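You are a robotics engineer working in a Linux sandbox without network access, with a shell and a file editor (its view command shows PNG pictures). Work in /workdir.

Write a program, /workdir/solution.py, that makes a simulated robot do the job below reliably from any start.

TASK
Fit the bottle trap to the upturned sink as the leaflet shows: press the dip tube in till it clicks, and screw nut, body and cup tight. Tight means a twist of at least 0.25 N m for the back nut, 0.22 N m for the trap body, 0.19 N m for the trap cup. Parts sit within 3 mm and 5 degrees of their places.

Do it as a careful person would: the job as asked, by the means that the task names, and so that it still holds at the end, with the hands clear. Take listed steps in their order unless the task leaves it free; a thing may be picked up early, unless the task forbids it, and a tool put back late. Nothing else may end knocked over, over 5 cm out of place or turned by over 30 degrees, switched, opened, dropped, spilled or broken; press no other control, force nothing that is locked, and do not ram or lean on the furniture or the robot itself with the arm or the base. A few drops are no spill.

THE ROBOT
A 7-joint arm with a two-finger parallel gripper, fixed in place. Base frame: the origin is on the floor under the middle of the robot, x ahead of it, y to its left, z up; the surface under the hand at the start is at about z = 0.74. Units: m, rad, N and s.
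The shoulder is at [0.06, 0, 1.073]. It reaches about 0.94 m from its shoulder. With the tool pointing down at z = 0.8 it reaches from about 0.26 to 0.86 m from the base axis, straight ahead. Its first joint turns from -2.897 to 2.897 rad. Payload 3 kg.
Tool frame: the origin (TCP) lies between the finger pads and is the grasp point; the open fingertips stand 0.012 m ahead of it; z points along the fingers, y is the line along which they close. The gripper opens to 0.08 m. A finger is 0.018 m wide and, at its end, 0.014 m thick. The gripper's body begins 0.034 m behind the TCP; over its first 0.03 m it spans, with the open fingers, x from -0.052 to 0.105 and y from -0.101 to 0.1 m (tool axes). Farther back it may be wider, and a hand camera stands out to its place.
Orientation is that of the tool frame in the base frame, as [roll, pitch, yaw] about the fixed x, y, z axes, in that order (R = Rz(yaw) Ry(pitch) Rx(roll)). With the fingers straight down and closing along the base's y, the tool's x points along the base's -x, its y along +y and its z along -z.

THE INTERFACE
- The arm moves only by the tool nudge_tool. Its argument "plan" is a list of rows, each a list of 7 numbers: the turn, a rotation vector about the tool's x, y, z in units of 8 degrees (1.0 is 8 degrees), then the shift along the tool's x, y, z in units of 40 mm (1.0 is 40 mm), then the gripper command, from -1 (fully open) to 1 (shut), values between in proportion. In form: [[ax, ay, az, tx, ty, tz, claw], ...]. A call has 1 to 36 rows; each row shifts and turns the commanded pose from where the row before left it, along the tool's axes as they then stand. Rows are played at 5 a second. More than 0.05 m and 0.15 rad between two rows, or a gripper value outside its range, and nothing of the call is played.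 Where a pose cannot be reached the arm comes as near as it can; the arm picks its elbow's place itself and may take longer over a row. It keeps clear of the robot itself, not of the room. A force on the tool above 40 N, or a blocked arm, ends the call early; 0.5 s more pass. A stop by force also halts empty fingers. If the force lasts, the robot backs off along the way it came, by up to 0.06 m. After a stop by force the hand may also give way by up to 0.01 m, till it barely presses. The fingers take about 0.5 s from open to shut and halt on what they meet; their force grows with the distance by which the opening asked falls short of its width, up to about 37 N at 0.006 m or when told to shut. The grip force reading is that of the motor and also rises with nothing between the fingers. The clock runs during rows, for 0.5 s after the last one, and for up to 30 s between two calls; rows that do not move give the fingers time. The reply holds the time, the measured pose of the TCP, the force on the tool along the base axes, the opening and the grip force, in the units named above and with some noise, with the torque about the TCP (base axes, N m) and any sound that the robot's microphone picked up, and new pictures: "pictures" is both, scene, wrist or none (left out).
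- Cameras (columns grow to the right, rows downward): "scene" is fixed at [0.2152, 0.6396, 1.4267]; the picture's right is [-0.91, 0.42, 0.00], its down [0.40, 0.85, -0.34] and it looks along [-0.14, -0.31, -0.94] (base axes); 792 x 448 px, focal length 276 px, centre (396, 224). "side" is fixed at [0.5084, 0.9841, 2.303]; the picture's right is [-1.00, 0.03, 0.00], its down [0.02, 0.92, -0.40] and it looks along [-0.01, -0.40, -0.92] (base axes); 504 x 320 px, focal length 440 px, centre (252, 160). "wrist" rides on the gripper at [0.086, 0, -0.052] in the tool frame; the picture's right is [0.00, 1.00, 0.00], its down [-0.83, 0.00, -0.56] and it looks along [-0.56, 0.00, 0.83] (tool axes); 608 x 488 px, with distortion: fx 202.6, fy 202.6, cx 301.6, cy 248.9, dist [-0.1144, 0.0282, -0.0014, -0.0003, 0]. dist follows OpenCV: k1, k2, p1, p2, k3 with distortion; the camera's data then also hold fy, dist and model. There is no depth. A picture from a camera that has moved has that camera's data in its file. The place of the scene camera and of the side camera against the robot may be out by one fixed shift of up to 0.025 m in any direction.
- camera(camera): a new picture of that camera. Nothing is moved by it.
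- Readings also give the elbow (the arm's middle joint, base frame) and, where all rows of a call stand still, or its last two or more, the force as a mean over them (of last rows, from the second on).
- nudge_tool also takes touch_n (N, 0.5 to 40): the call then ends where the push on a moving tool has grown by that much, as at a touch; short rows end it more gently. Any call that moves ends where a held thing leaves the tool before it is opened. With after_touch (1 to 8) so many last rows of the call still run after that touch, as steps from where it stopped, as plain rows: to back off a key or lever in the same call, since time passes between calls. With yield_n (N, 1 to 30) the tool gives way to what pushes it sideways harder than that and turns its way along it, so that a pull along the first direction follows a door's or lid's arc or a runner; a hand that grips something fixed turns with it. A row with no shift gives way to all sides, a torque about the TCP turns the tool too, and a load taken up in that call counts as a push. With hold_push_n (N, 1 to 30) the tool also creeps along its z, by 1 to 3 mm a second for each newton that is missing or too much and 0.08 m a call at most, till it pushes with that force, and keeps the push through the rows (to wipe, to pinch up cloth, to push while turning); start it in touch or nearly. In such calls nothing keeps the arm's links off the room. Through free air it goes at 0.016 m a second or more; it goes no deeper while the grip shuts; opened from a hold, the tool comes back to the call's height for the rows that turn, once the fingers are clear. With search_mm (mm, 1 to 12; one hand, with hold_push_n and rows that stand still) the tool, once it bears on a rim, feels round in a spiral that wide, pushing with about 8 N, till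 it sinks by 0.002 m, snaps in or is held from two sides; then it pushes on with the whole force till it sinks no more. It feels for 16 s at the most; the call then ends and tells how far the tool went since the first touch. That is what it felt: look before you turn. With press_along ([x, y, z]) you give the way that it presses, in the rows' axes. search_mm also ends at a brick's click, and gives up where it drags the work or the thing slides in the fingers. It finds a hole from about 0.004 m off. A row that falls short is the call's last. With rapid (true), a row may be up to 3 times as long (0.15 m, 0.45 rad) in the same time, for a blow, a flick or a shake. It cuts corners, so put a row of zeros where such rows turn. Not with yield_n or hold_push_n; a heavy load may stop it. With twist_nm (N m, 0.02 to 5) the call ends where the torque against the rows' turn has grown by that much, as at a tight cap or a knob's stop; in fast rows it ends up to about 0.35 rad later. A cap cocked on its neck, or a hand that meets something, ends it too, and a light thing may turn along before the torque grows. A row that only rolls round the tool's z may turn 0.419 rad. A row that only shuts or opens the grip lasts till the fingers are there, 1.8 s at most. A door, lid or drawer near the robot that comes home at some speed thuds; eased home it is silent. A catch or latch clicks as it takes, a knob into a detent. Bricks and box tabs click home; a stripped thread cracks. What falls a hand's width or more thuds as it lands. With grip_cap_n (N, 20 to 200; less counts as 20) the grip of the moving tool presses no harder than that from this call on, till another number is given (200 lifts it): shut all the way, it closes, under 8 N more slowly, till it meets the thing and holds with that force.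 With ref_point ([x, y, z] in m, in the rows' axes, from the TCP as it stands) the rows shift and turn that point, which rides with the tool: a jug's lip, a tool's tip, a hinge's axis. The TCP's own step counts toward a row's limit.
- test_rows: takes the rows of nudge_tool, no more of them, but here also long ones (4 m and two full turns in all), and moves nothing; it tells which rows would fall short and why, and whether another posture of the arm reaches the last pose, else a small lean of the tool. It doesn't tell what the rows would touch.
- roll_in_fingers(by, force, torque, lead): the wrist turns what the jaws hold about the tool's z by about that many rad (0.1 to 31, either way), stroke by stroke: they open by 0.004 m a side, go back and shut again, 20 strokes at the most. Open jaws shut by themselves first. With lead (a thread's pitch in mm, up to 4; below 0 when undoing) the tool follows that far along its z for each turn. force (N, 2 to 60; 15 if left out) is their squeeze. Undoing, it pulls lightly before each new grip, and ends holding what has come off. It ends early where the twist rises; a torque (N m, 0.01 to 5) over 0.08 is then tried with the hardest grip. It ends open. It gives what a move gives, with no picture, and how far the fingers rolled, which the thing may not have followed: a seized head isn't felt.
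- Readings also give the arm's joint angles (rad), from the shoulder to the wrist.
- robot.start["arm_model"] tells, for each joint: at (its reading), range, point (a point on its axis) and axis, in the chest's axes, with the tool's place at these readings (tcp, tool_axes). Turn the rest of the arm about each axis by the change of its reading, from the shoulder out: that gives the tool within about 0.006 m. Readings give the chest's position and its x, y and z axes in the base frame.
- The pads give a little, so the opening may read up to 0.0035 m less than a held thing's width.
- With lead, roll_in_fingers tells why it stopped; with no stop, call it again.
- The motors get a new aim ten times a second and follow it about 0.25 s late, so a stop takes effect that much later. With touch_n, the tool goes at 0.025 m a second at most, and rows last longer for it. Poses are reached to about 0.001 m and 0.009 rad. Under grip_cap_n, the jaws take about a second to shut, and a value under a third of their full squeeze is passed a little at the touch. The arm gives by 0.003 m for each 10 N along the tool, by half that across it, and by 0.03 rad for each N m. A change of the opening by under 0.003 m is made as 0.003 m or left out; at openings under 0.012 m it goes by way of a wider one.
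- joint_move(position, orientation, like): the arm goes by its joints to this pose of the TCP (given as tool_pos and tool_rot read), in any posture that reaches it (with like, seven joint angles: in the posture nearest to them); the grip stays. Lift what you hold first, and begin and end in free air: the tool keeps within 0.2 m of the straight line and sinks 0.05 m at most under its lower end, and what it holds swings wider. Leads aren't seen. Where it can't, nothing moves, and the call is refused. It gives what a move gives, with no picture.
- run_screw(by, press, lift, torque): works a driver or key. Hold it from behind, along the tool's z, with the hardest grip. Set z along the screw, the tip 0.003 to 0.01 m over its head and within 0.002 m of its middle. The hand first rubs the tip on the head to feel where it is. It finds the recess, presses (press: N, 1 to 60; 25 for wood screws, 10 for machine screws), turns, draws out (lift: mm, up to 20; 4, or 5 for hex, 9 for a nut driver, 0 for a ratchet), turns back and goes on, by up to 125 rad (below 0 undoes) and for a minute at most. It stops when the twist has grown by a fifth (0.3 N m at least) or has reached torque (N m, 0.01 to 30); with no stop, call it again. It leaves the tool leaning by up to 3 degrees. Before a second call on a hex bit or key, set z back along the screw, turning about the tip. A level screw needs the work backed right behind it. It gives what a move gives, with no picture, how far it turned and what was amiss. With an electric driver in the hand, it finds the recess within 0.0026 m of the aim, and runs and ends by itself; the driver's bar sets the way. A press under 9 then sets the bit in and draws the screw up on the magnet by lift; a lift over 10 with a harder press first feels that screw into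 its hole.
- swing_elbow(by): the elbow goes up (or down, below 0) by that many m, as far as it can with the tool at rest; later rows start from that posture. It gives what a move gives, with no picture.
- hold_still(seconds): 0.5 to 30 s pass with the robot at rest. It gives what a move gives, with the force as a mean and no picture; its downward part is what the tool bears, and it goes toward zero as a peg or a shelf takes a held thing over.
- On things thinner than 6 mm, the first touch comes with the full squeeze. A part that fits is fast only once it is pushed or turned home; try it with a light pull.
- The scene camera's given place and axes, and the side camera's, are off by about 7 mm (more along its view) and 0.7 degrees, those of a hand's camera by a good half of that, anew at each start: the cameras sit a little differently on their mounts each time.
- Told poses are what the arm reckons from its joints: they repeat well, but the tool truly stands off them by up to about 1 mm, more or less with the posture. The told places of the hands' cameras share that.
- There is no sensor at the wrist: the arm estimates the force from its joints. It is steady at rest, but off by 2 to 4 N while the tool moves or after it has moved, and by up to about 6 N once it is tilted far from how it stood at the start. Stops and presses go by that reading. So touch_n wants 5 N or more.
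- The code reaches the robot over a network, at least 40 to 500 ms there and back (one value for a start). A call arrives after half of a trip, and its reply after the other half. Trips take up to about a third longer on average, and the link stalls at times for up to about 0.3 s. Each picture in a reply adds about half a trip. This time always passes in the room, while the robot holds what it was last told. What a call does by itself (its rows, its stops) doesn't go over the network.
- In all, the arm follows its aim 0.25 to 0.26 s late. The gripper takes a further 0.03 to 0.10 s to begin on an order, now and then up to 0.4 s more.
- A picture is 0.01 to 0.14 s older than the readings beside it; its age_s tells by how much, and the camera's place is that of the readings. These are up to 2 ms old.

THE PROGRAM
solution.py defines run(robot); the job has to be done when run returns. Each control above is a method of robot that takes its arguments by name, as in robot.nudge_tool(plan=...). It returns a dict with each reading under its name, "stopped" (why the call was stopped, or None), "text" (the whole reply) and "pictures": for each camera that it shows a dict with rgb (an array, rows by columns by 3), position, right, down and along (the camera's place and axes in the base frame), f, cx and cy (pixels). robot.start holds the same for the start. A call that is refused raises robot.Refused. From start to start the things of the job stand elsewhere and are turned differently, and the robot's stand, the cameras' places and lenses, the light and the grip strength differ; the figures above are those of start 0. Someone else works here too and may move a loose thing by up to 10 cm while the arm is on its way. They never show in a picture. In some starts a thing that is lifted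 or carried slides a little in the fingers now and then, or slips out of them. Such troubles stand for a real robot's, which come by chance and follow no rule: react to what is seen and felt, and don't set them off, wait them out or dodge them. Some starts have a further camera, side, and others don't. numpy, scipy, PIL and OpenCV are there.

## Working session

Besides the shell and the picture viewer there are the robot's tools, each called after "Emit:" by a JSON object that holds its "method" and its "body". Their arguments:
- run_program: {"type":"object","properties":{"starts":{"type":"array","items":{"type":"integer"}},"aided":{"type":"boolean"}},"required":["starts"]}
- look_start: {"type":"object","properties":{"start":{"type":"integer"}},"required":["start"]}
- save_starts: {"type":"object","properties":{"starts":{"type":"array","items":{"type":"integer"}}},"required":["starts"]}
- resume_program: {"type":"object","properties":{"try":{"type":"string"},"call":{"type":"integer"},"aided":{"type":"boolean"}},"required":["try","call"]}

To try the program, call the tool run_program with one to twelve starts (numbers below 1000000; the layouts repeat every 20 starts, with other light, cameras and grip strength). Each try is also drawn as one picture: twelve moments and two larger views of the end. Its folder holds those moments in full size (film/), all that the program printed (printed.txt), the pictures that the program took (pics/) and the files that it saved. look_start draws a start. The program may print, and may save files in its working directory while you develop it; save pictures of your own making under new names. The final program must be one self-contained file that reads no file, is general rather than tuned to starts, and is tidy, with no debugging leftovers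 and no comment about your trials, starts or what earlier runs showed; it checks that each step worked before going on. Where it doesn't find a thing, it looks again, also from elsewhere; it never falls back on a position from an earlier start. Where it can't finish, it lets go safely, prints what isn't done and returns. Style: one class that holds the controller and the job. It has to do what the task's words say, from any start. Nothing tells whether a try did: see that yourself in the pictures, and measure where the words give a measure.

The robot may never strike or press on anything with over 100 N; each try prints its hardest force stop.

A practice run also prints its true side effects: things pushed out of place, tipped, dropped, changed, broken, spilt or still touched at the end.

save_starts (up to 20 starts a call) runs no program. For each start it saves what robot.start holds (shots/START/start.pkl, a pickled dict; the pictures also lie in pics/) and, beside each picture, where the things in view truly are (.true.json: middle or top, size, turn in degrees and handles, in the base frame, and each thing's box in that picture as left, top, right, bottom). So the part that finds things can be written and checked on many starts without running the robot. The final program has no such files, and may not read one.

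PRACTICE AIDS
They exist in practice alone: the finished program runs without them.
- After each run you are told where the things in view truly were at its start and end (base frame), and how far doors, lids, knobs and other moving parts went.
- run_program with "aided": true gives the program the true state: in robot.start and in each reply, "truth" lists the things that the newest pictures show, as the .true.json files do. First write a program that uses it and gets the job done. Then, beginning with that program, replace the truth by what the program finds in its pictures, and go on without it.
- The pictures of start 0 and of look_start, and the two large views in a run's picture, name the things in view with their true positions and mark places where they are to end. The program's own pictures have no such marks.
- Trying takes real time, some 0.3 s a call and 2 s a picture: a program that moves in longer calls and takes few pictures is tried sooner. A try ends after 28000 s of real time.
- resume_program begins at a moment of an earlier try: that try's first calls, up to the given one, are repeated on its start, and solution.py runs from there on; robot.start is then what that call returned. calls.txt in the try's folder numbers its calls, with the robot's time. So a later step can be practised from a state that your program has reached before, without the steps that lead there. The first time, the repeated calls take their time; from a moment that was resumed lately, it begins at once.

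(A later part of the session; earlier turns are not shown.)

```bash
cd /workdir; cat src/50_arm.py src/60_looking.py
```

```text
    # ------------------------------------------------------------------ arm and hand

    def chain(self, postures):
        """The tool's places and axes, and the joints' points and axes, for rows of joint angles."""
        R, t = np.tile(np.eye(3), (len(postures), 1, 1)), np.zeros((len(postures), 3))
        points, ways = [], []
        for point, axis, change in zip(self.joint_points, self.joint_axes, (postures - self.joint_zero).T):
            points.append(R @ point + t)
            ways.append(R @ axis)
            R = R @ turn(change[:, None] * axis)
            t = points[-1] - R @ point
        return R @ self.tool_zero[:3, 3] + t, R @ self.tool_zero[:3, :3], np.stack(points, 1), np.stack(ways, 1)

    def solve(self, T, postures):
        """Draws rows of joint angles toward a tool pose; returns those that get there."""
        for count in range(44):
            p, R, points, ways = self.chain(postures)
            error = np.hstack([T[:3, 3] - p, 0.3 * turn_of(T[:3, :3] @ R.transpose(0, 2, 1))])
            if np.abs(error).max() < 1e-4:
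                break
            J = np.concatenate([np.cross(ways, p[:, None] - points), 0.3 * ways], 2)
            relax = postures * [0, 0, -0.3, 0, -0.1, 0, 0] * (count < 14)
            rest = error - (relax[:, None] @ J)[:, 0]
            step = relax + (J @ np.linalg.solve(J.transpose(0, 2, 1) @ J + 4e-4 * np.eye(6), rest[..., None]))[..., 0]
            step /= np.maximum(np.abs(step).max(1, keepdims=True) / 0.4, 1)
            postures = np.clip(postures + step, np.maximum(self.joint_low + 0.1, [-9, -9, -9, 0.62, -9, -9, -9]),
                               self.joint_high - 0.1)
        return postures[np.linalg.norm(error, axis=1) < 0.5 * MM]

    def strain(self, postures):
        """Small for postures that are far from the joints' ends and have the elbow up."""
        share = (2 * postures - self.joint_low - self.joint_high) / (self.joint_high - self.joint_low)
        return (share ** 6).sum(-1) + 0.3 * postures[..., 2] ** 2 + 0.05 * postures[..., 4] ** 2

    def within_reach(self, T):
        return np.linalg.norm(place(T, -0.21 * Z) - self.joint_points[1]) < 0.81

    def posture(self, T):
        """The easiest joint angles for a tool pose that keep the arm off things, or None."""
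        if not self.within_reach(T):
            return None
        facing = bearing(T[:3, 3] - self.joint_points[0])
        postures = self.solve(T, np.array([(facing, 0.5, 0, 1.9, fifth, 0.7, seventh)
                                           for fifth in (-1.2, 0, 1.2) for seventh in (-2.8, -0.8, 1.2)]))
        postures = [q for q in postures[np.argsort(self.strain(postures))] if self.arm_room(q[None]) > 0]
        return postures[0] if postures else None

    def arm_room(self, postures):
        """The least gap between the wrist or forearm and the things."""
        _, _, points, ways = self.chain(postures)
        flange, wrist, elbow = points[:, 6], points[:, 5], points[:, 3]
        balls = [flange - ways[:, 6] * back for back in (0.02, 0.07, 0.12)]
        balls += [wrist + (elbow - wrist) * share for share in (0, 0.2, 0.4, 0.6)]
        return (self.gap(np.array(balls), self.others(self.held), 0.1).T - ([0.075] + [0.066] * 6)).min()

    def room(self, T, opening, ignore=(), load=None):
        """The least gap (up to 40 mm) between the things and the hand at a tool pose, with a part in it if given."""
        points, need = hand_skin(opening)
        names = self.others(self.held, *ignore)
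        gap = (self.gap(place(T, points), names, 0.045) - need).min()
        if load is not None:
            gap = min(gap, self.gap(place(T @ load, self.shapes[self.held].skin[::5]), names, 0.045).min())
        return min(gap, 0.04)

    def call(self, control, aim, **arguments):
        """Works a control that is to end at a commanded pose; returns whether a stop that was asked for ended it."""
        self.reading = getattr(self.robot, control)(**arguments)
        self.sounds += str(self.reading.get('heard') or '')
        stop = self.reading['stopped'] or ''
        if 'measured one' in stop:
            aim = self.tool
        elif stop or 'hold_push_n' in arguments:
            way = unit((aim - self.aim)[:3, 3]) if stop else aim[:3, 2]
            aim = shifted(aim, way * (way @ (self.tool - aim)[:3, 3]))
        miss = np.linalg.inv(aim) @ self.tool
        astray = np.linalg.norm(miss[:3, 3]) > 4 * MM or np.linalg.norm(turn_of(miss[:3, :3])) > 0.06
        self.aim = self.tool if astray else aim
        if stop and 'asked' not in stop:
            raise RuntimeError(stop)
        return bool(stop)

    def play(self, steps, **options):
        """Plays (turn, shift) steps in the tool's axes; returns whether a stop that was asked for ended them."""
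        claw = float(np.clip(1 - self.opening / 0.04, -1, 1))
        for first in range(0, len(steps), 36):
            aim, plan = self.aim, []
            for spin, shift in steps[first:first + 36]:
                aim = aim @ pose(shift, turn(spin))
                plan.append([*(spin / (8 * DEG)).tolist(), *(shift / (40 * MM)).tolist(), claw])
            if self.call('nudge_tool', aim, plan=plan, **options):
                return True
        return False

    def move(self, goal, pace=20 * MM, **options):
        """Moves the tool straight to a pose, by `pace` a row."""
        spin, shift = turn_of(self.aim[:3, :3].T @ goal[:3, :3]), local(self.aim, goal[:3, 3])
        count = int(max(np.linalg.norm(shift) / pace, np.linalg.norm(spin) / 0.14)) + 1
        return self.play([(spin / count, shift / count @ turn(spin * k / count)) for k in range(count)], **options)

    def rise(self, height, pace=20 * MM, **options):
        return self.move(shifted(self.aim, Z * height), pace, **options)

    def withdraw(self, distance=APPROACH):
        self.move(self.aim @ pose(-distance * Z), 8 * MM)

    def roll(self, angle, pace, lead_in=0, **options):
        count = int(abs(angle) / pace) + 1
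        return self.play([STILL] * lead_in + [(Z * angle / count, np.zeros(3))] * count, **options)

    def push(self, *forces):
        """Presses along the tool with each force in turn; a push is also best taken off in this way."""
        for force in forces:
            self.play([STILL] * 7, hold_push_n=force)

    def grip(self, opening):
        self.opening = min(opening, 0.08)
        self.play([STILL])

    def route(self, goal, posture, height):
        """A way to a tool pose that crosses at a height: the two poses up there and the second's joint angles."""
        ends = []
        for T, q in ((self.tool, self.joints), (goal, posture)):
            lift = max(height - T[2, 3], 0)
            tops = (shifted(T, lift * share * (Z - inward * heading(bearing(T[:3, 3]))))
                    for share in (1, 0.6, 0.3, 0) for inward in (0, 0.25, 0.6))
            reached = ((top, q[None] if np.allclose(top, T) else self.solve(top, q[None])) for top in tops)
            ends.append(next((T, top, found[0]) for top, found in reached if len(found)))
        for T, top, _ in ends:
            need = min(self.room(T, self.opening, load=self.load) - 2 * MM, 8 * MM)
            if any(self.room(shifted(T, (top - T)[:3, 3] * share), self.opening, load=self.load) < need
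                   for share in np.linspace(0, 1, int((top - T)[2, 3] / 0.02) + 2)[1:]):
                return None
        (_, first, start), (_, second, end) = ends
        postures = np.linspace(start, end, int(np.abs(end - start).max() / 0.05) + 3)
        places, turns, _, _ = self.chain(postures)
        if (self.arm_room(postures) < 0.01
                or any(self.room(pose(p, R), self.opening, load=self.load) < 0.022 for p, R in zip(places, turns))):
            return None
        return first, second, postures

    def cross(self, goal):
        """Goes up, over and down to a tool pose, as low as the things allow; returns whether there was a way."""
        posture = self.posture(goal)
        if posture is None:
            raise RuntimeError('a pose is out of reach')
        for lifts_left in (2, 1, 0):
            heights = np.arange(min(self.tool[2, 3], goal[2, 3]), 1.25, 0.03)
            route = next(filter(None, (self.route(goal, posture, height) for height in heights)), None)
            if route is None:
                return False
            first, second, postures = route
            if first[2, 3] < self.tool[2, 3] + 2 * MM:
                break
            self.move(first, 30 * MM)
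            if not lifts_left or np.abs(self.joints - postures[0]).max() < 0.25:
                break
        self.swing(second, postures)
        if not np.allclose(second, goal):
            self.move(goal, 25 * MM)
        return True

    def travel(self, goal):
        """Goes through free air to a tool pose, by way of a high and easy one if need be."""
        facing = bearing(self.tool[:3, 3])
        high = pose(0.45 * heading(facing) + 1.17 * Z, self.downward(facing))
        if not (self.cross(goal) or self.cross(high) and self.cross(goal)):
            raise RuntimeError('there is no free way')

    def swing(self, goal, postures):
        """Goes by the joints along postures to a pose, in halves where the whole way is refused."""
        try:
            self.call('joint_move', goal, position=goal[:3, 3].tolist(), like=postures[-1].tolist(),
                      orientation=Rotation.from_matrix(goal[:3, :3]).as_euler('xyz').tolist())
        except self.robot.Refused:
            if len(postures) < 5:
                self.move(goal, 30 * MM)
                return
            middle = len(postures) // 2
            p, R, _, _ = self.chain(postures[middle:middle + 1])
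            self.swing(pose(p[0], R[0]), postures[:middle + 1])
            self.swing(goal, postures[middle:])

    # ------------------------------------------------------------------ looking

    def picture(self):
        self.play([STILL], pictures='wrist')
        return self.develop(self.reading['pictures']['wrist'])

    @staticmethod
    def downward(facing, lean=0.0):
        """The tool pointing down with its camera looking along a bearing, leaning that way."""
        return turn(heading(facing - np.pi / 2) * lean) @ axes(-Z, -heading(facing))

    def look_from(self, target, choices):
        """A picture from the first (side, lean, distance, angle off the camera's axis) that the arm can take."""
        for side, lean, distance, off in choices:
            R = self.downward(bearing(target) + side, lean)
            sight = R @ self.mount[:3, :3] @ [0, -np.sin(off), np.cos(off)]
            T = pose(target - sight * distance - R @ self.mount[:3, 3], R)
            if self.room(T, self.opening, load=self.load) > 0.02 and self.posture(T) is not None:
                self.travel(T)
                return [self.picture()]
        return []

    def look_at(self, target, distance, sides=(0.7, -0.7), lean=0.1):
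        """Pictures of a place from several sides."""
        views = []
        for side in sides if self.joints[6] < 0 else sides[::-1]:
            views += self.look_from(target, [(side * share, lean + more, distance + back, 0.17)
                                             for back in (0, 0.04, 0.1) for share in (1, 0.6, 0.3)
                                             for more in (0, 0.2, 0.4)])
        if not views:
            raise RuntimeError('a place cannot be looked at')
        return views

    def survey(self):
        """Finds the sink, calibrates the wrist camera on it, and finds the boards, the leaflet and the parts."""
        facing = bearing(self.tool[:3, 3])
        for side in (0, -0.6, -1.2, 0.6, -1.8, 1.2):
            self.travel(pose(0.45 * heading(facing + side) + 1.2 * Z, self.downward(facing + side)))
            score, T = self.spot_sink(self.picture())
            if score > 0.45:
                break
        else:
            raise RuntimeError('the sink is not to be seen')
        self.things['sink'] = T
        facing, reach = bearing(T[:3, 3]), np.linalg.norm(T[:2, 3])
        for side, further in ((0.55, 0.08), (-0.55, 0.08), (0, -0.03)):
            self.travel(pose((reach + further) * heading(facing + side) + 1.13 * Z, self.downward(facing + side)))
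            self.overview.append(self.picture())
        self.things['sink'] = self.fit('sink', T, self.overview, SLIDING, spreads=(8, 6, 4, 3, 2))
        self.spot_furniture(self.overview)

        views = self.overview[-1:]
        for choice in ((0.3, 0.4, 0.12, -0.1), (1.5, 0.1, 0.2, 0.3), (2.9, -0.2, 0.25, 0.2), (0, 0, 0.13, 0.1),
                       (-1.5, 0.1, 0.12, 0), (-1.9, -0.3, 0.14, 0.5)):
            views += self.look_from(self.things['sink'][:3, 3] + 134 * MM * Z, [choice])
        self.things['sink'] = self.fit('sink', self.things['sink'], views, SLIDING,
                                       spreads=(8, 6, 4, 3, 2, 1.5, 1, 1), calibrate=True)

        for board, names in (('peg board', ('body', 'cup', 'tube')), ('ring board', PARTS[3::-1])):
            views = self.look_at(self.things[board][:3, 3] + 0.03 * heading(facing), 0.3, lean=0)
            self.things[board] = self.fit(board, self.things[board], views, SWIVELLING, spreads=(6, 4, 3, 2, 1, 1))
            for name in names:
                merit, T = self.seek(name, views, self.things[board][:3, 3], 0.24)
                if merit > SURE[name]:
                    self.things[name] = T

    def centre(self, name):
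        return place(self.things[name], self.shapes[name].centre)

    def note_pose(self, name, T):
        """Records a loose part's pose, at rest on its support; of the tube's two ends, the same stays its bottom."""
        shape, way = self.shapes[name], T[:3, 2]
        level = unit(way * Z if abs(way[2]) > 0.5 else way * (X + Y))
        if level @ way > np.cos(2.5 * DEG) and (name != 'body' or way[2] > 0.5):
            R = axes(level, T[:3, 0])
            T = pose(place(T, shape.centre) - R @ shape.centre, R)
        sunk = -self.gap(place(T, shape.skin), set(BOARDS) & set(self.things), 3 * MM).min()
        T = shifted(T, Z * np.clip(sunk, -MM, MM) * (sunk > -2 * MM))
        if name == 'tube' and name in self.things:
            old = self.things[name]
            if old[:3, 2] @ T[:3, 2] < 0:
                T = T @ TUBE_FLIP
            if np.linalg.norm(T[:3, 3] - old[:3, 3]) > 0.04:
                self.chamfers = [None, None]
        self.things[name] = T

    def confirm_loose(self, name, spot):
        """Looks closely for a part near a spot and at its neighbours; returns whether it is there."""
        views = self.look_at(spot, 0.2)
        merit, T = self.match(name, views, spot, 24 * MM)
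        if merit < SURE[name]:
            return False
        if np.linalg.norm(place(T, self.shapes[name].centre) - spot) > 0.03:
            views += self.look_at(place(T, self.shapes[name].centre), 0.2, (0.2,))
        self.note_pose(name, self.fit(name, T, views, [3 * MM] * 3 + [0.1] * 3, self.others(name, *BOARDS),
                                      (1.5, 1, 1)))
        for other in set(PARTS) & set(self.others(name, *self.stacked)):
            if np.linalg.norm(self.centre(other) - spot) < 0.15:
                self.recheck(other, views)
        return True

    def recheck(self, name, views):
        """Follows a neighbour that may have been shifted."""
        T = self.fit(name, self.things[name], views, [3 * MM] * 3 + [0.1] * 3, self.others(name, *BOARDS), (2, 1.5, 1))
        merit = self.merit(name, T, views)
        if merit < SURE[name]:
            old, spot = self.things[name], self.centre(name)
            del self.things[name]
            merit, T = self.seek(name, views, spot, 0.14)
            self.things[name] = old
        if merit > SURE[name]:
            self.note_pose(name, T)

    def locate(self, name):
        """Finds a loose part: where it last was, then around there, then all over the table."""
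        if name in self.things and self.confirm_loose(name, self.centre(name)):
            return
        sink = self.things['sink'][:3, 3]
        regions = [self.things[board][:3, 3] for board in BOARDS][::1 if name in PARTS[:4] else -1]
        regions.append(sink)
        if name in self.things:
            regions.insert(0, self.centre(name))
            del self.things[name]
        if name == 'tube':
            self.chamfers = [None, None]
        for distance, sides in ((0.3, (0.7, -0.7)), (0.42, (1.5, 0, -1.5))):
            for region in regions:
                views = self.look_at(region * [1, 1, 0] + BOARD * Z, distance, sides, lean=0)
                for merit, T in self.candidates(name, views, region, 0.8 * distance)[:3]:
                    if merit > 0.7 * SURE[name] and self.confirm_loose(name, place(T, self.shapes[name].centre)):
                        return
        raise RuntimeError(f'the {name} is not to be found')

    def shift_sink(self, T):
        change = T[:3, 3] - self.things['sink'][:3, 3]
        for name in ['sink'] + self.stacked:
            self.things[name] = shifted(self.things[name], change)

    def track_sink(self, views):
        """Follows the sink and what is on it; returns whether it is about where it was."""
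        old, hiders = self.things['sink'], self.others('sink', 'leaflet', *BOARDS)
        T = self.fit('sink', old, views, SLIDING, hiders, (4, 3, 2, 1, 1))
        if self.score('sink', T, views, hiders, 0.2) < SURE['sink']:
            return False
        self.shift_sink(T)
        return True

    def locate_sink(self):
        """Finds the sink again from high up, after it has been moved."""
        for sides in ((0.6, -0.6), (1.4, 0, -1.4)):
            views = self.look_at(self.things['sink'][:3, 3] + 0.1 * Z, 0.38, sides, lean=0)
            self.shift_sink(self.sweep('sink', views, [self.things['sink']], level_grid(0.14, 4 * MM))[0])
            if self.track_sink(views):
                return
        raise RuntimeError('the sink is not to be seen')

    def check_load(self, view):
        """Measures how the held part sits between the fingers."""
        name = shape = self.held
        if name == 'gasket':
            shape = 'held gasket'
            self.shapes[shape] = squashed(self.shapes[name], max(view.opening / self.span, 0.2))
        views = [SimpleNamespace(**{**vars(view), 'tool': np.eye(4)})]
        steady = self.fit(shape, self.load, views, (1 * MM, 0.1 * MM, 0.1 * MM, 0.003, 0.001, 0.02))
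        pitched = [pose(R=turn(Y * angle)) @ self.load for angle in np.arange(-30, 31, 3) * DEG]
        slid = [self.fit(shape, T, views, (5 * MM, 0.2 * MM, 5 * MM, 0.02, 0.1, 0.05))
                for T in [self.load] + self.sweep(shape, views, pitched, level_grid(12 * MM, MM)[:, [0, 2, 1]])[:3]]
        pad = level_grid(12 * MM, 2 * MM)[:, [0, 2, 1]] * [0.75, 1, 1] + view.opening / 2 * Y
        ends = np.array([0 * Z, 2 * self.shapes[shape].centre[2] * Z])
        slid = [T for T in slid if self.shapes[shape].distance(local(T, pad)).min() < 2.5 * MM
                and (np.linalg.norm(place(T, ends) - place(steady, ends), axis=1).max() > 2 * MM + 0.025 * ends[1, 2]
                     or tilt_of(np.linalg.inv(T) @ steady) > 4 * DEG)]
        score, self.load = max(((self.score(shape, T, views, showing=0.4) - 0.04 * (T is not steady), T)
                                for T in [steady] + slid), key=lambda item: item[0])
        self.things[name] = view.tool @ self.load
        if score < SURE[name] or self.colour_share(name, self.load, views) < 0.3 or view.opening < self.opening + 2 * MM:
            raise RuntimeError(f'the {name} is not in the hand')
```

```bash
cd /workdir; cat src/70_handling.py
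```

```text
    # ------------------------------------------------------------------ picking and putting down

    @staticmethod
    def grasp(yaw, slant, height):
        """A tool pose in a part's frame: closing along `yaw`, slanted from the part's axis, at a height on it."""
        return pose(height * Z, turn(heading(yaw) * slant) @ axes(-Z, heading(yaw + np.pi / 2)))

    def grasps(self, name, T, kind):
        """Grasps of a kind on a part at pose T, as (cost, grasp, width, skew), the cheapest first.

        'fitting' and 'righting' grasps take the part by its top end; 'across' is square to its axis.
        A skewed grasp turns the part about the vertical as the fingers close.
        """
        width, _, lows = GRIPS[name]
        level = bearing(np.cross(Z, T[2, :3]))
        yaws = np.arange(6) * np.pi / 3 if name == 'nut' else level + np.arange(90) * 4 * DEG
        if kind == 'across':
            spots = ACROSS.get(name, [(self.shapes[name].centre[2] / MM, width)])
            choices = [(0.25 * i + abs(angle - 90) / 40 + abs(skew) / 12, slant, height, across, skew)
                       for i, (height, across) in enumerate(spots) for angle in range(50, 131, 10)
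                       for slant in (angle, -angle) for skew in (SKEWS if name == 'tube' else (0,))]
        else:
            slants = FITTING_SLANTS.get(name, RING_SLANTS) if kind == 'fitting' else RIGHTING_SLANTS
            choices = [(i + min(abs(abs(slant) - abs(slants[0])) / 12, 2.5), slant,
                        low + 12 * np.cos(slant * DEG) + 9 * abs(np.sin(slant * DEG)), width, 0)
                       for i, low in enumerate(lows) for slant in slants]
        found = []
        for cost, slant, height, width, skew in choices:
            backs = (0,) if abs(slant) < 32 else (3, 6, 8.5) if name == 'tube' else (0, 3, 6)
            for yaw in yaws:
                G = self.grasp(yaw, slant * DEG, height * MM) @ pose(SEAL_WALL * Y * (name == 'seal'))
                rise = T[2, :3] @ G[:3, :3]
                if rise[2] < -np.cos(52 * DEG) and self.within_reach(self.swivelled(T, G, skew * DEG) @ G):
                    askew = 3 * abs(rise[1]) * (len(backs) > 1)
                    found += [(cost + 0.012 * back ** 2 + askew, G @ pose(-back * MM * Z), width * MM, skew * DEG)
                              for back in backs]
        return sorted(found, key=lambda item: item[0])

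    @staticmethod
    def swivelled(T, G, angle):
        """A part's pose T, turned about the vertical through a grasp on it."""
        R, pivot = turn(Z * angle), place(T, G[2, 3] * Z)
        return pose(pivot - R @ pivot, R) @ T

    def crowding(self, name, T, width, opening):
        """A cost for how close the hand comes to things on its way into a grasp; infinite if it would touch."""
        cost = 0
        for back, gape, ignore in ((0, opening, ()), (0, width, (name,)),
                                   (12 * MM, opening, ()), (24 * MM, opening, ()), (APPROACH, opening, ())):
            points, need = hand_skin(round(gape, 4))
            gaps = self.gap(place(T, points - back * Z), self.others(self.held, *ignore), 0.012) - need
            if gaps.min() < -0.4 * MM:
                return np.inf
            cost += (np.maximum(1 - gaps / (6 * MM), 0) ** 2).sum() / 12
        return cost

    def plan_grasp(self, name, kind):
        """The best grasp of a kind on a part where it is, or None."""
        T, best, least = self.things[name], None, np.inf
        for cost, G, width, skew in self.grasps(name, T, kind):
            if cost > least - 0.15:
                break
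            turned = self.swivelled(T, G, skew)
            tool, span = turned @ G, width / np.cos(skew) + 18 * MM * abs(np.tan(skew))
            crowding, opening = min((self.crowding(name, tool, width, opening), opening)
                                    for opening in np.minimum([span + 16 * MM, span + 9 * MM], 0.08))
            if cost + crowding > least - 0.15 or crowding == np.inf:
                continue
            if skew and self.gap(place(turned, self.shapes[name].skin), self.others(name), 0).min() < -2.5 * MM:
                continue
            posture = self.posture(tool)
            if posture is not None and self.posture(tool @ pose(-APPROACH * Z)) is not None:
                total = cost + crowding + self.strain(posture)
                if total < least:
                    best, least = SimpleNamespace(cost=total, grasp=G, width=width, opening=opening, skew=skew), total
        return best

    def pick(self, name, plan):
        """Takes a part by a planned grasp, lifts it clear and sees that it is in the hand."""
        G = plan.grasp
        self.grip(plan.opening)
        self.travel(self.swivelled(self.things[name], G, plan.skew) @ G @ pose(-APPROACH * Z))
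        views, hiders = [self.picture()], self.others(name, *BOARDS)
        T = self.fit(name, self.things[name], views, (1.5 * MM, 1.5 * MM, 0.1 * MM, 0.002, 0.002, 0.005), hiders)
        if (self.merit(name, T, views, 0.15) < 0.8 * SURE[name]
                or np.linalg.norm((T - self.things[name])[:3, 3]) > 5 * MM):
            raise RuntimeError(f'the {name} is not where it was')
        self.things[name], T = T, self.swivelled(T, G, plan.skew)
        goal = T @ G
        if self.move(goal @ pose(-4 * MM * Z), 3 * MM, touch_n=8) or self.move(goal, MM, touch_n=8):
            if local(self.tool, goal[:3, 3])[2] > 2 * MM:
                self.withdraw()
                raise RuntimeError(f'the fingers met something beside the {name}')
            self.withdraw(0.8 * MM)
        self.grip(GRIPS[name][1] * MM)
        least = (0.25 if name == 'gasket' else 1) * plan.width - 5 * MM
        if not least < self.reading['opening'] < plan.width + 5 * MM + 0.01 * abs(plan.skew):
            self.grip(plan.opening)
            self.withdraw()
            raise RuntimeError(f'the fingers missed the {name}')
        if name == 'gasket':
            spin = pose(R=turn(Z * (bearing(G[:3, 1]) - np.pi / 2)))
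            T, G = T @ spin, spin.T @ G
        self.held, self.load, self.span = name, np.linalg.inv(G), plan.width
        self.load[[0, 2], 3] = (np.linalg.inv(self.tool) @ T)[[0, 2], 3]
        self.rise(max(TABLE + (HEIGHTS[name][0] + 20) * MM - T[2, 3], 0.02) if self.near_axis(name) else 0.04, 8 * MM)
        self.check_load(self.picture())

    def release(self):
        self.things[self.held] = self.tool @ self.load
        self.held = self.load = None
        self.grip(self.span + 11 * MM)

    def free_spots(self):
        """Places on the boards, the roomy and near ones first."""
        spots = np.concatenate([place(self.things[board], level_grid(75 * MM, 25 * MM) + (BOARD - TABLE) * Z)
                                for board in BOARDS])
        room = np.minimum(self.gap(spots + 0.02 * Z, self.others(self.held, *BOARDS), floor=-1), 0.11)
        cost = (-room + 0.4 * np.maximum(np.abs(np.linalg.norm(spots[:, :2], axis=1) - 0.58) - 0.08, 0)
                + 0.08 * np.linalg.norm(spots - self.tool[:3, 3], axis=1))
        return spots[np.argsort(cost)]

    def plan_rest(self):
        """The tool pose that sets the held part on a free spot: standing if it can be, or else lying."""
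        name, unload, width = self.held, np.linalg.inv(self.load), self.span
        if name != 'tube' and self.load[2, 2] < -np.cos(72 * DEG):
            R, yaws = np.eye(3), None
        else:
            up = unit(np.cross(Z, X if name == 'body' else unload[:3, 1]))
            R, yaws = axes(up * -np.sign(up @ unload[:3, 2]), -Z).T, (0, 0.5, -0.5, 1, -1, 1.6, -1.6, 2.3, -2.3, np.pi)
        aim = R @ (unload[:3, 2] if abs((R @ unload[:3, 2])[2]) < 0.95 else -unload[:3, 0]) if yaws is None else X
        for spot in self.free_spots()[:40]:
            options = []
            for yaw in yaws or np.arange(-5, 7) * np.pi / 6:
                T = self.resting(name, turn(Z * (bearing(spot) + yaw - bearing(aim))) @ R, spot)
                skin = place(T, self.shapes[name].skin[::3]) + 6 * MM * Z
                if self.gap(skin, self.others(name), 0.01).min() > 5 * MM:
                    crowding = self.crowding(name, shifted(T, 4 * MM * Z) @ unload, width, width + 0.014)
                    posture = self.posture(T @ unload) if crowding < 3 else None
                    if posture is not None:
                        options.append((crowding + self.strain(posture) + (0.8 if yaws else 0.1) * abs(yaw), T @ unload))
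            if options:
                return min(options, key=lambda item: item[0])[1]
        raise RuntimeError(f'there is no room to put the {name} down')

    def put_down(self):
        """Sets the held part on a free spot and draws the hand back."""
        goal = self.plan_rest()
        part = goal @ self.load
        self.travel(shifted(goal, 0.03 * Z))
        self.check_load(self.picture())
        goal = part @ np.linalg.inv(self.load)
        self.move(shifted(goal, 0.025 * Z))
        if not self.move(shifted(goal, 5 * MM * Z), 3 * MM, touch_n=7):
            self.rise(-9 * MM, MM, touch_n=6)
        self.rise(MM)
        self.release()
        self.withdraw()

    def bare_spots(self):
        """Places where the overview shows nothing but wood, the near ones first."""
        cells, tint, seen = self.chart(self.overview, self.things['sink'][:3, 3], 0.66, TABLE)
        wood = ndimage.binary_closing(seen & (tint[..., 1] - tint[..., 2] > 0.2), iterations=2)
        room = ndimage.distance_transform_edt(wood)[::8, ::8] * 3 * MM
        cells = cells[::8, ::8]
        cost = 0.15 * np.linalg.norm(cells - self.tool[:3, 3], axis=-1) - np.minimum(room, 0.07)
        return cells[room > 0.035][np.argsort(cost[room > 0.035])]

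    def chamfer(self, view):
        """Near 1 if the held tube's bottom end shows chamfered against the wood, near 0 if it shows square."""
        hand = SimpleNamespace(**{**vars(view), 'tool': np.linalg.inv(self.load)})
        corner = np.round(self.project(hand, 3 * MM * Z)).astype(int) - 48
        patch = cv2.getRectSubPix(view.warmth, (97, 97), tuple(corner + 48.0)).ravel()
        v, u = np.mgrid[-48:49, -48:49].reshape(2, -1) / 48

        def silhouette(outline, blur, change):
            rings = np.array([(r + change[2]) * heading(a) + z * Z for r, z in outline for a in np.arange(72) * 5 * DEG])
            hull = cv2.convexHull(((self.project(hand, rings * MM) + change[:2] - corner + 0.5) * 8 - 0.5).astype(np.float32))
            fine = cv2.fillConvexPoly(np.zeros((776, 776), np.uint8), np.round(hull * 16).astype(np.int32), 255, shift=4)
            return cv2.GaussianBlur(cv2.resize(fine / 255.0, (97, 97), interpolation=cv2.INTER_AREA), (0, 0), blur).ravel()

        square, cut, fits = ((13, 0), (13, 50)), ((11.5, 0), (13, 1.5), (13, 50)), []
        for blur in (0.7, 1.0, 1.4, 2.0, 2.8):
            change = np.zeros(3)
            for _ in range(4):
                plain, other = silhouette(square, blur, change), silhouette(cut, blur, change)
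                slopes = [silhouette(square, blur, change + step) - silhouette(square, blur, change - step)
                          for step in np.eye(3) / 2]
                rows = np.column_stack([plain, other - plain, *slopes, np.ones_like(u), u, v, plain * u, plain * v])
                rim = ndimage.gaussian_filter((plain * (1 - plain)).reshape(97, 97), 2).ravel() > 0.004
                weights = np.linalg.lstsq(rows[rim], patch[rim], rcond=None)[0]
                change += np.clip(weights[2:5] / weights[0], -1.5, 1.5)
            fits.append((np.std(rows[rim] @ weights - patch[rim]), weights[1] / weights[0]))
        return min(fits)[1]

    def measure_chamfer(self):
        """Holds the tube's bottom end over bare wood and measures its chamfer."""
        end, eye = self.load[:3, 3], self.mount[:3, 3]
        level = axes(eye - end, self.load[:3, 2]).T
        for spot in self.bare_spots()[:60:3]:
            for yaw in (0, 0.8, -0.8, 1.6, -1.6):
                R = turn(Z * (bearing(spot) + np.pi + yaw)) @ level
                T = pose(spot + 0.11 * Z - R @ end, R)
                if self.room(T, self.opening, load=self.load) > 0.025 and self.posture(T) is not None:
                    self.travel(T)
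                    view = self.picture()
                    self.check_load(view)
                    return self.chamfer(view)
        raise RuntimeError('there is no bare wood to see the tube against')

    def flip_tube(self):
        """Takes the tube's other end for its bottom."""
        self.things['tube'] = self.things['tube'] @ TUBE_FLIP
        self.chamfers.reverse()
        if self.held:
            self.load = self.load @ TUBE_FLIP

    def tube_is_right(self):
        """Whether the held tube's free end is the chamfered one."""
        if self.chamfers[0] is None:
            self.chamfers[0] = self.measure_chamfer()
        return self.chamfers[0] > (0.5 if self.chamfers[1] is None else self.chamfers[1])

    def fetch(self, name):
        """Ends with a part in the hand as it is to be fitted, standing it up or turning it round on the way."""
        for _ in range(5):
            if not (self.near_axis(name) and self.seen_on_stack(name)):
                self.locate(name)
            plan = self.plan_grasp(name, 'fitting')
            if name == 'tube' and self.chamfers == [None, None]:
                self.flip_tube()
                other = self.plan_grasp(name, 'fitting')
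                if other and (not plan or other.cost < plan.cost):
                    plan = other
                else:
                    self.flip_tube()
            if plan:
                self.pick(name, plan)
                if name != 'tube' or self.tube_is_right():
                    return
                self.flip_tube()
            else:
                plan = name != 'tube' and self.plan_grasp(name, 'righting') or self.plan_grasp(name, 'across')
                if not plan:
                    raise RuntimeError(f'the {name} cannot be grasped where it lies')
                self.pick(name, plan)
            self.put_down()
        raise RuntimeError(f'the {name} does not come to lie well')
```

```bash
cd /workdir; cat src/80_job.py src/90_run.py; cat dev/harness.py dev/mk.sh dev/x.sh
```

```text
    # ------------------------------------------------------------------ the job

    def axis(self, height=0.0):
        """The point of the stack's axis at a height (mm) over the table."""
        base = place(self.things['body'], 70 * MM * Z) if 'body' in self.done else self.things['sink'][:3, 3]
        return np.array([base[0], base[1], TABLE + height * MM])

    def near_axis(self, name):
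        return name in self.things and np.linalg.norm((self.centre(name) - self.axis())[:2]) < 0.04

    def track_stack(self, views):
        """Follows the sink, or the body once that is on it; returns whether it was still about where expected."""
        if 'body' not in self.done:
            found = self.track_sink(views)
        else:
            old, hiders = self.things['body'], self.others('body', 'leaflet', *BOARDS)
            T = self.fit('body', old, views, SWIVELLING, hiders, (3, 2, 1.5, 1, 1))
            found = self.score('body', T, views, hiders, 0.1) > SURE['body']
            if found and (self.held != 'tube' or np.linalg.norm((T - old)[:3, 3]) > 3 * MM):
                self.shift_sink(shifted(self.things['sink'], (T - old)[:3, 3]))
                self.things['body'] = T
        if not found:
            self.locate_sink()
        return found

    def seen_on_stack(self, name):
        """Looks for a part on the stack and records its pose; returns whether it is there."""
        rim, _, home = HEIGHTS[name]
        target = home + min(2 * self.shapes[name].centre[2] / MM, 70)
        views = self.look_at(self.axis(target), 0.17, lean=0.2)
        if not self.track_stack(views):
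            views = self.look_at(self.axis(target), 0.17, lean=0.2)
        yaws = {'nut': np.arange(4) * 15, 'body': np.arange(24) * 15}.get(name, [0])
        leans = {'seal': (12, 30, 48), 'washer': (12, 30, 48), 'nut': (15,), 'gasket': (12, 25)}.get(name, ())
        leans = [(X, 0)] + [(heading(k * np.pi / 6), lean * DEG) for lean in leans for k in range(12)]
        guesses = [pose(self.axis(height) + 21 * MM * (1 - np.cos(lean)) * np.cross(hinge, Z),
                        turn(hinge * lean) @ turn(Z * yaw * DEG))
                   for yaw in yaws for hinge, lean in leans for height in np.arange(home, min(rim, home + 50) + 6, 8)
                   if lean < 20 * DEG or height > rim - 16]
        shifts = np.concatenate([level_grid(4 * MM, 2 * MM) + lift * MM * Z for lift in np.arange(-4, 4, 1.5)])
        hiders = self.others(name, 'leaflet', *BOARDS)
        poses = [self.fit(name, T, views, [3 * MM] * 3 + [0.1] * 3, hiders, (2, 1.5, 1, 1))
                 for T in self.sweep(name, views, guesses, shifts, hiders)[:5]]
        poses += [self.fit(name, pose(T[:3, 3], axes(Z, T[:3, 0])), views, (MM, MM, 2 * MM, 0.001, 0.001, 0.05), hiders,
                           (1.5, 1, 1)) for T in poses[:2]]
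        merit, T = max(((self.merit(name, T, views, 0.15) + 0.03 * (tilt_of(T) < DEG), T) for T in poses),
                       key=lambda item: item[0])
        if merit > SURE[name]:
            self.things[name] = T
        return merit > SURE[name]

    def inspect(self, name):
        """Whether a part is seen at home; one that is not even on its way there counts as loose again."""
        seen = self.seen_on_stack(name)
        T, tilt = self.things[name], tilt_of(self.things[name])
        rim, _, home = HEIGHTS[name]
        aside = np.linalg.norm((T[:3, 3] - self.axis())[:2])
        if name in ('seal', 'washer'):
            started = aside < 11 * MM and tilt < 60 * DEG
        else:
            started = aside < 2.5 * MM and tilt < 8 * DEG and (name == 'gasket' or T[2, 3] < self.axis(rim - 2)[2])
        if name in self.stacked:
            self.stacked.remove(name)
        if seen and started:
            self.stacked.append(name)
        return seen and started and tilt < 11 * DEG and T[2, 3] < self.axis(home + 3.5)[2]

    def fitting_turn(self, name):
        """The turn about the axis at which the held part is best set on the stack."""
        options, unload = [], np.linalg.inv(self.load)
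        for yaw in np.arange(18) * 20 * DEG:
            T = pose(self.axis(max(HEIGHTS[name][1], 112)), turn(Z * yaw)) @ unload
            room = self.room(T, self.span + 11 * MM)
            posture = self.posture(T) if room > -4 * MM else None
            if posture is not None:
                wanted = -2.4 if name in THREADED else 0
                options.append((self.strain(posture) + 0.2 * abs(posture[6] - wanted) - 50 * min(room, 0.01), yaw))
        if not options:
            raise RuntimeError(f'the {name} cannot be brought to the sink as it is held')
        return turn(Z * min(options)[1])

    def hover(self, name):
        """Brings the held part just over the stack, true to its axis; returns its turn about that axis."""
        height, R = HEIGHTS[name][0], None
        for attempt in range(6):
            if R is None:
                R = self.fitting_turn(name)
                self.travel(pose(self.axis(height + 30), R) @ np.linalg.inv(self.load))
            else:
                self.move(pose(self.axis(height + 9), R) @ np.linalg.inv(self.load), 8 * MM)
            view = self.picture()
            self.check_load(view)
            if not self.track_stack([view]):
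                R = None
            elif np.linalg.norm(self.things[name][:3, 3] - self.axis(height + 9)) < 2 * MM + 0.5 * MM * attempt:
                return R
        raise RuntimeError(f'the {name} does not come to rest over the sink')

    def lower(self, height):
        """Lets the held part down till it touches or its bottom is at a height (mm); returns the height reached."""
        def level():
            return ((self.tool @ self.load)[2, 3] - TABLE) / MM

        self.rise((height - level()) * MM, MM, touch_n=6)
        return level()

    def set_on(self, name):
        """Sets the held part on the stack, feeling round for the way where it lands on a rim."""
        rim, entered, _ = HEIGHTS[name]
        R, unload, height = self.hover(name), np.linalg.inv(self.load), rim
        for aside in PROBES:
            self.move(pose(self.axis(height + (6 if name == 'seal' else 3)) + aside, R) @ unload, 3 * MM)
            height = self.lower(entered - 0.5 * (name in LAID_ON) - 3 * (name in THREADED))
            if name in LAID_ON or height < min(entered + 10, (rim + entered) / 2) or name == 'washer' and height < rim - 8:
                break
            self.rise(3.5 * MM)
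        else:
            self.rise((rim + 15 - height) * MM, 5 * MM)
            raise RuntimeError(f'the {name} does not find its way')
        self.stacked.append(name)
        if name in THREADED and self.tool[2, 2] < -np.cos(2 * DEG):
            self.held = None
            return
        self.rise(0.7 * MM)
        self.release()
        self.withdraw()

    def stand_over(self, height, opening, facing):
        """Brings the tool upright over the stack, its fingertips at a height (mm), true to the axis."""
        self.grip(opening)
        for _ in range(3):
            self.travel(pose(self.axis(height + 12), self.downward(facing)))
            if self.track_stack([self.picture()]):
                break
        self.move(pose(self.axis(height + 12), self.downward(facing)))

    def comb(self, name):
        """Strokes a ring that hangs on the tail down with the fingertips, first nudging its high side off the rim."""
        rim, outward, high = HEIGHTS[name][0], bearing(self.axis()), -heading(bearing(self.things[name][:3, 2]))
        facing = outward + (bearing(high) - outward) % np.pi - np.pi / 2
        if tilt_of(self.things[name]) > 20 * DEG:
            self.stand_over(rim + 24, 0, facing)
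            for height, way, pace in ((rim + 36, -12, 10), (rim + 14, -12, 2), (rim + 14, 7, 1.5), (rim + 30, 7, 8)):
                self.move(pose(self.axis(height) + way * MM * high, self.downward(facing)), pace * MM, touch_n=7)
        self.stand_over(rim + 18, 47 * MM, facing)
        self.rise(self.axis(HEIGHTS[name][2] + 20)[2] - self.tool[2, 3], 1.5 * MM, touch_n=7)
        self.rise(self.axis(160)[2] - self.tool[2, 3], 8 * MM)
        return True

    def press(self, name):
        """Presses the gasket or the tube with the fingertips; returns whether it has gone home."""
        length = 2 * self.shapes[name].centre[2]
        top = (place(self.things[name], length * Z)[2] - TABLE) / MM
        self.stand_over(top + 10, 24 * MM if name == 'gasket' else 12 * MM, bearing(self.axis()))
        self.rise(-20 * MM, MM, touch_n=6)
        self.sounds = ''
        for force in (12, 18, 23, 27, 30, 30):
            self.push(force)
            down = self.tool[2, 3] - 12 * MM - length < self.axis(HEIGHTS[name][2] + 1.5)[2]
            home = self.clicked() if name == 'tube' else down and force > 20
            if home:
                break
        self.push(*np.arange(force - 8, 4, -8).tolist(), 2)
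        self.rise(0.03, 8 * MM)
        return home or name == 'tube' and self.resists_pull()

    def clicked(self):
        return 'snap' in self.sounds or 'click' in self.sounds

    def resists_pull(self):
        """Tries the tube with a light pull."""
        self.grip(44 * MM)
        self.move(pose(self.axis(HEIGHTS['tube'][2] + 94), self.aim[:3, :3]), 5 * MM)
        self.grip(0)
        fast = self.rise(8 * MM, 0.5 * MM, touch_n=6)
        self.grip(44 * MM)
        self.rise(0.03, 8 * MM)
        return fast

    def regrip(self, name):
        """Takes a threaded part anew from above, with the wrist wound back."""
        width, _, (low,) = GRIPS[name]
        if self.load is None:
            top = (self.things[name][2, 3] - TABLE + 2 * self.shapes[name].centre[2]) / MM
            self.stand_over(max(top, 134) + 10, (width + 18) * MM, bearing(self.axis()) + 2.6)
        else:
            self.things[name] = self.tool @ self.load
            self.grip((width + 18) * MM)
        T, angle = self.things[name], -2.6 - self.joints[6]
        if name == 'nut':
            angle += (bearing(T[:3, :3].T @ self.tool[:3, 1]) - angle + np.pi / 6) % (np.pi / 3) - np.pi / 6
        self.roll(angle, 0.4)
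        bottom = max((T[2, 3] - TABLE) / MM, HEIGHTS[name][2])
        goal = pose(self.axis(bottom + low + 12), axes(-Z, self.aim[:3, 0]))
        if self.move(goal, 3 * MM, **{'touch_n': 8} if self.load is None else {}):
            raise RuntimeError(f'the fingers met the {name}')
        self.grip(0)
        if abs(self.reading['opening'] / MM - width) > 2.5:
            raise RuntimeError(f'the fingers do not sit well on the {name}')
        self.load = np.linalg.inv(self.tool) @ T

    def tighten(self, name):
        """Turns on in small steps, pressing the sink down; returns whether the twist is well over what is asked."""
        twists, tight = [0.2], False
        while not tight and len(twists) < 40 and (len(twists) < 8 or np.mean(twists[-6:]) > 0.13):
            if self.joints[6] > 1.9:
                self.push(2)
                self.regrip(name)
            self.play([(Z * (0.015 if twists[-1] > 0.25 else 0.03), np.zeros(3))] + [STILL] * 3, hold_push_n=16)
            twists.append(self.reading['ft_torque'][2])
            tight = twists[-1] > 0.7 or min(twists[-2:]) > 0.52 or len(twists) > 12 and min(twists[-12:]) > 0.36
        self.push(2)
        return tight

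    def screw(self, name):
        """Screws a part down stroke by stroke; returns whether it came tight."""
        tight, heights = False, []
        while not tight and len(heights) < 14:
            if heights or self.load is None or self.joints[6] > 0:
                self.regrip(name)
            stopped = self.roll(min(STROKE, 1.75 - self.joints[6]), 0.128, 2, hold_push_n=14, twist_nm=0.38)
            if not stopped:
                self.push(2)
            heights.append(((self.tool @ self.load)[2, 3] - TABLE) / MM)
            stuck = len(heights) > 3 and heights[-4] - heights[-1] < 1.2
            if heights[-1] < HEIGHTS[name][2] + 2.5 and (stopped or stuck):
                tight = self.tighten(name)
            elif stuck:
                break
            elif stopped:
                self.roll(-0.8, 0.128)
        self.things[name], self.load = self.tool @ self.load, None
        self.grip((GRIPS[name][0] + 18) * MM)
        self.rise(0.04, 8 * MM)
        return tight

    def install(self, name):
        """Fits one part, and tries again from a fresh look where something goes wrong."""
        drive = self.screw if name in THREADED else self.comb if name in ('seal', 'washer') else self.press
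        for attempt in range(9):
            try:
                if name in self.stacked:
                    self.inspect(name)
                if name not in self.stacked:
                    self.fetch(name)
                    self.set_on(name)
                    if name in ('seal', 'washer', 'gasket') and self.inspect(name) and name != 'gasket':
                        return
                if name in self.stacked:
                    firm = drive(name)
                    if self.inspect(name):
                        if firm:
                            return
                        if name == 'tube':
                            self.stacked.remove(name)
                            self.chamfers = [-np.inf, 0]
            except (RuntimeError, self.robot.Refused) as trouble:
                print(f'{name}: {trouble}')
                self.let_go()
        raise RuntimeError(f'the {name} could not be fitted')

    def let_go(self):
        """Puts down what the hand holds, opens it and lifts it clear."""
        if self.held and self.reading['opening'] > self.opening + 2 * MM:
            try:
                self.put_down()
            except (RuntimeError, self.robot.Refused) as trouble:
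                print(f'{self.held}: {trouble}')
        self.held = self.load = None
        try:
            self.grip(self.reading['opening'] + 14 * MM)
            self.rise(0.04, 8 * MM)
        except (RuntimeError, self.robot.Refused) as trouble:
            print(trouble)

    def run(self):
        try:
            self.survey()
            for name in PARTS:
                self.install(name)
                self.done.append(name)
                print(f'{name}: fitted')
            self.rise(0.06)
        except (RuntimeError, self.robot.Refused) as trouble:
            print(f'Stopped: {trouble}. Not done: {", ".join(name for name in PARTS if name not in self.done)}.')
            self.let_go()


def run(robot):
    TrapFitter(robot).run()


# ---------------------------------------------------------------- development harness
import pickle, time, traceback, os, sys
np.set_printoptions(precision=1, suppress=True, linewidth=220)
RESUME = None
STOP_AFTER = None
NAMES={'sink':'upturned steel sink','seal':'rubber seal','washer':'plastic washer','nut':'back nut','gasket':'stepped gasket','body':'trap body','tube':'dip tube','cup':'trap cup','leaflet':'leaflet'}
LOG = open('log.txt', 'w', buffering=1)
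class Done(BaseException): pass
class Spy(TrapFitter):
    ncall = 0; depth = 0; truth = {}; nimg = 0; last_views = (); npic = 0
    def log(self, *a): print(f'[{self.ncall} {self.reading["clock"]:.0f}s]', '  ' * self.depth, *a, file=LOG)
    def call(self, control, aim, **k):
        try:
            return super().call(control, aim, **k)
        except self.robot.Refused as e:
            self.log('REFUSED', control, e); raise
        finally:
            self.ncall += 1; r = self.reading
            if r.get('truth') and k.get('pictures'): self.truth = {t['name']: t for t in r['truth']}
            opts = {a: b for a, b in k.items() if a not in ('plan', 'position', 'orientation', 'like')}
            extra = [l for l in r['text'].split('\n') if l.split(':')[0] not in ('clock','tool_pos','tool_rot','wrist_force','ft_torque','opening','grip_force','joint angles','elbow','chest position','chest axes','mean force','stops so far',"joints allow a turn about the tool's z of")]
            self.log('.', control[:5], len(k.get('plan', '')), opts or '', 'p', np.array(r['tool_pos']) * 1000, 'e', (self.tool - self.aim)[:3, 3] * 1000, 'F', np.array(r['wrist_force']), 'tz %.2f' % r['ft_torque'][2], 'op %.1f' % (r['opening'] * 1000), 'j7 %.2f' % r['joint angles'][6], ' | '.join(extra)[:260] if not k.get('pictures') else (r['stopped'] or ''), r.get('heard') or '')
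    def develop(self, picture):
        v = super().develop(picture); v.rgb = picture['rgb']; self.npic += 1; v.n = self.npic; self.last_views = (list(self.last_views) + [v])[-3:]
        pickle.dump(dict(call=self.ncall, pic={k: x for k, x in picture.items() if k != 'rgb'}, reading={k: x for k, x in self.reading.items() if k != 'pictures'},
                         state={k: x for k, x in vars(self).items() if k in ('things', 'load', 'held', 'mount', 'told_mount', 'stacked', 'done')}), open(f'm{v.n:03d}.pkl', 'wb'))
        cv2.imwrite(f'v{v.n:03d}.jpg', v.rgb[::-1, ::-1, ::-1], [cv2.IMWRITE_JPEG_QUALITY, 85])
        return v
    def err(self, name):
        t = self.truth.get(NAMES[name])
        if name not in self.things: return 'unknown'
        s = f'{name} at {self.centre(name) * 1000} tilt {tilt_of(self.things[name]) / DEG:.1f}'
        return s + (f' err {(self.centre(name) - t["centre"]) * 1000} true tilt {t.get("tilt")}' if t else '')
    def draw(self, tag, name, views, shape=None):
        ims = []
        if name not in self.things: return
        for v in views:
            T = self.things[name]; c = np.round(self.project(v, self.centre(name))); half, scale = 110, 2
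            im = cv2.getRectSubPix(v.rgb[:, :, ::-1].copy(), (2 * half + 1, 2 * half + 1), (float(c[0]), float(c[1])))
            im = (255 * (cv2.resize(im, None, fx=scale, fy=scale, interpolation=cv2.INTER_CUBIC) / 255.) ** 0.75).astype('uint8')
            for n, sh, col in ((name, shape or name, (0, 255, 0)), ('sink', 'sink', (255, 0, 255))):
                p, t, o, _ = self.contour(v, sh, self.things[n], self.others(n, 'leaflet', *BOARDS))
                for q in (self.project(v, p) - c + half + 0.5) * scale - 0.5: cv2.circle(im, (int(q[0] * 16), int(q[1] * 16)), 12, col, -1, cv2.LINE_AA, 4)
            im = im[::-1, ::-1].copy(); cv2.putText(im, f'{self.ncall} {tag} {name} v{v.n}', (4, 16), 0, 0.55, (0, 255, 255), 1); ims.append(im)
        for im in ims:
            self.nimg += 1; cv2.imwrite(f'o{self.nimg:03d}_{tag}_{name}.jpg', im, [cv2.IMWRITE_JPEG_QUALITY, 90])
    def save(self, tag):
        keep = {k: v for k, v in vars(self).items() if k not in ('robot', 'shapes', 'reading', 'last_views') and not callable(v)}
        pickle.dump(keep, open(f's_{tag}_{self.ncall}.pkl', 'wb'))
def brief(x):
    if isinstance(x, np.ndarray): return str(x[:3, 3] * 1000) if x.shape == (4, 4) else str(x * 1000) if x.shape == (3,) else 'arr'
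    if isinstance(x, SimpleNamespace): return f'plan(cost {x.cost:.1f} slant {np.arccos(np.clip(-x.grasp[2,2],-1,1))/DEG:.0f} h {x.grasp[2,3]*1000:.0f} op {x.opening*1000:.0f} skew {x.skew/DEG:.0f})' if hasattr(x, 'cost') else 'view'
    if isinstance(x, (list, tuple)): return '[' + ','.join(brief(y) for y in x[:4]) + ']'
    return f'{x:.3f}' if isinstance(x, float) else str(x)
def spy(method, after=None, quiet=False):
    inner = getattr(TrapFitter, method)
    def outer(self, *a, **k):
        if method == 'install': self.save(a[0])
        if not quiet: self.log('>', method, *map(brief, a))
        self.depth += 1; t0 = time.time(); r = None
        try:
            r = inner(self, *a, **k); return r
        except Exception as e:
            r = 'RAISED ' + repr(e)
            if not isinstance(e, (RuntimeError, self.robot.Refused)): self.log(traceback.format_exc())
            raise
        finally:
            self.depth -= 1
            try: note = after(self, *a) if after else ''
            except Exception as e: note = repr(e)
            self.log('<', method, *(map(brief, a[:1]) if quiet else ()), '=', brief(r), note or '', '(%.0fs)' % (time.time() - t0))
            if method == 'install' and a[0] == STOP_AFTER: raise Done
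    setattr(Spy, method, outer)
def a_survey(f):
    return '\n   '.join([''] + [f.err(n) for n in ('sink',) + PARTS] + [f'mount {(f.mount - f.told_mount)[:3, 3] * 1000}'])
def a_loose(f, name, *a): f.draw('loose', name, f.last_views[-2:]); return f.err(name)
def a_stack(f, name): f.draw('stack', name, f.last_views[-2:]); return f.err(name) + ' ' + f.err('sink')
def a_load(f, view):
    n = f.held; f.draw('load', n, [view], f'held {n}' if f'held {n}' in f.shapes else n)
    return f'{f.err(n)} load {f.load[:3, 3] * 1000} axis {f.load[:3, 2] * 100}'
for m in ('install', 'fetch', 'locate', 'locate_sink', 'pick', 'put_down', 'hover', 'set_on', 'comb', 'press', 'screw', 'regrip', 'tighten', 'let_go', 'measure_chamfer', 'resists_pull', 'inspect', 'stand_over'):
    if hasattr(TrapFitter, m): spy(m)
spy('survey', a_survey); spy('confirm_loose', a_loose); spy('seen_on_stack', a_stack); spy('check_load', a_load, True)
spy('track_sink', lambda f, v: f.err('sink'), True)
for m in ('plan_grasp', 'lower', 'chamfer', 'match', 'plan_rest'): spy(m, None, True)
def restore(robot, path):
    f = Spy.__new__(Spy); vars(f).update(pickle.load(open(path, 'rb'))); f.robot, f.reading, f.shapes = robot, robot.start, build_shapes()
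    f.depth = 0; f.aim = f.tool
    return f
def run(robot):
    t0 = time.time()
    if RESUME:
        f = restore(robot, RESUME); f.survey = lambda: None; inner = f.install
        f.install = lambda name: None if name in f.done else inner(name)
    else:
        f = Spy(robot)
    try: f.run()
    except Done: pass
    print('calls', f.ncall, 'pics', f.npic, 'clock', f.reading['clock'], 'real %.0f' % (time.time() - t0))
# mk.sh [resume-state|-] [stop-after]
cd /workdir; cat src/*.py dev/harness.py > solution.py
[ -n "$1" ] && [ "$1" != - ] && sed -i "s#^RESUME = None#RESUME = '$(realpath $1)'#" solution.py
[ -n "$2" ] && sed -i "s#^STOP_AFTER = None#STOP_AFTER = '$2'#" solution.py
python -c "import solution" && rm -f log.txt
# x.sh experiment.py : solution = src + harness + experiment
cd /workdir; cat src/*.py dev/harness.py $1 > solution.py; python -c "import solution" && rm -f log.txt
```

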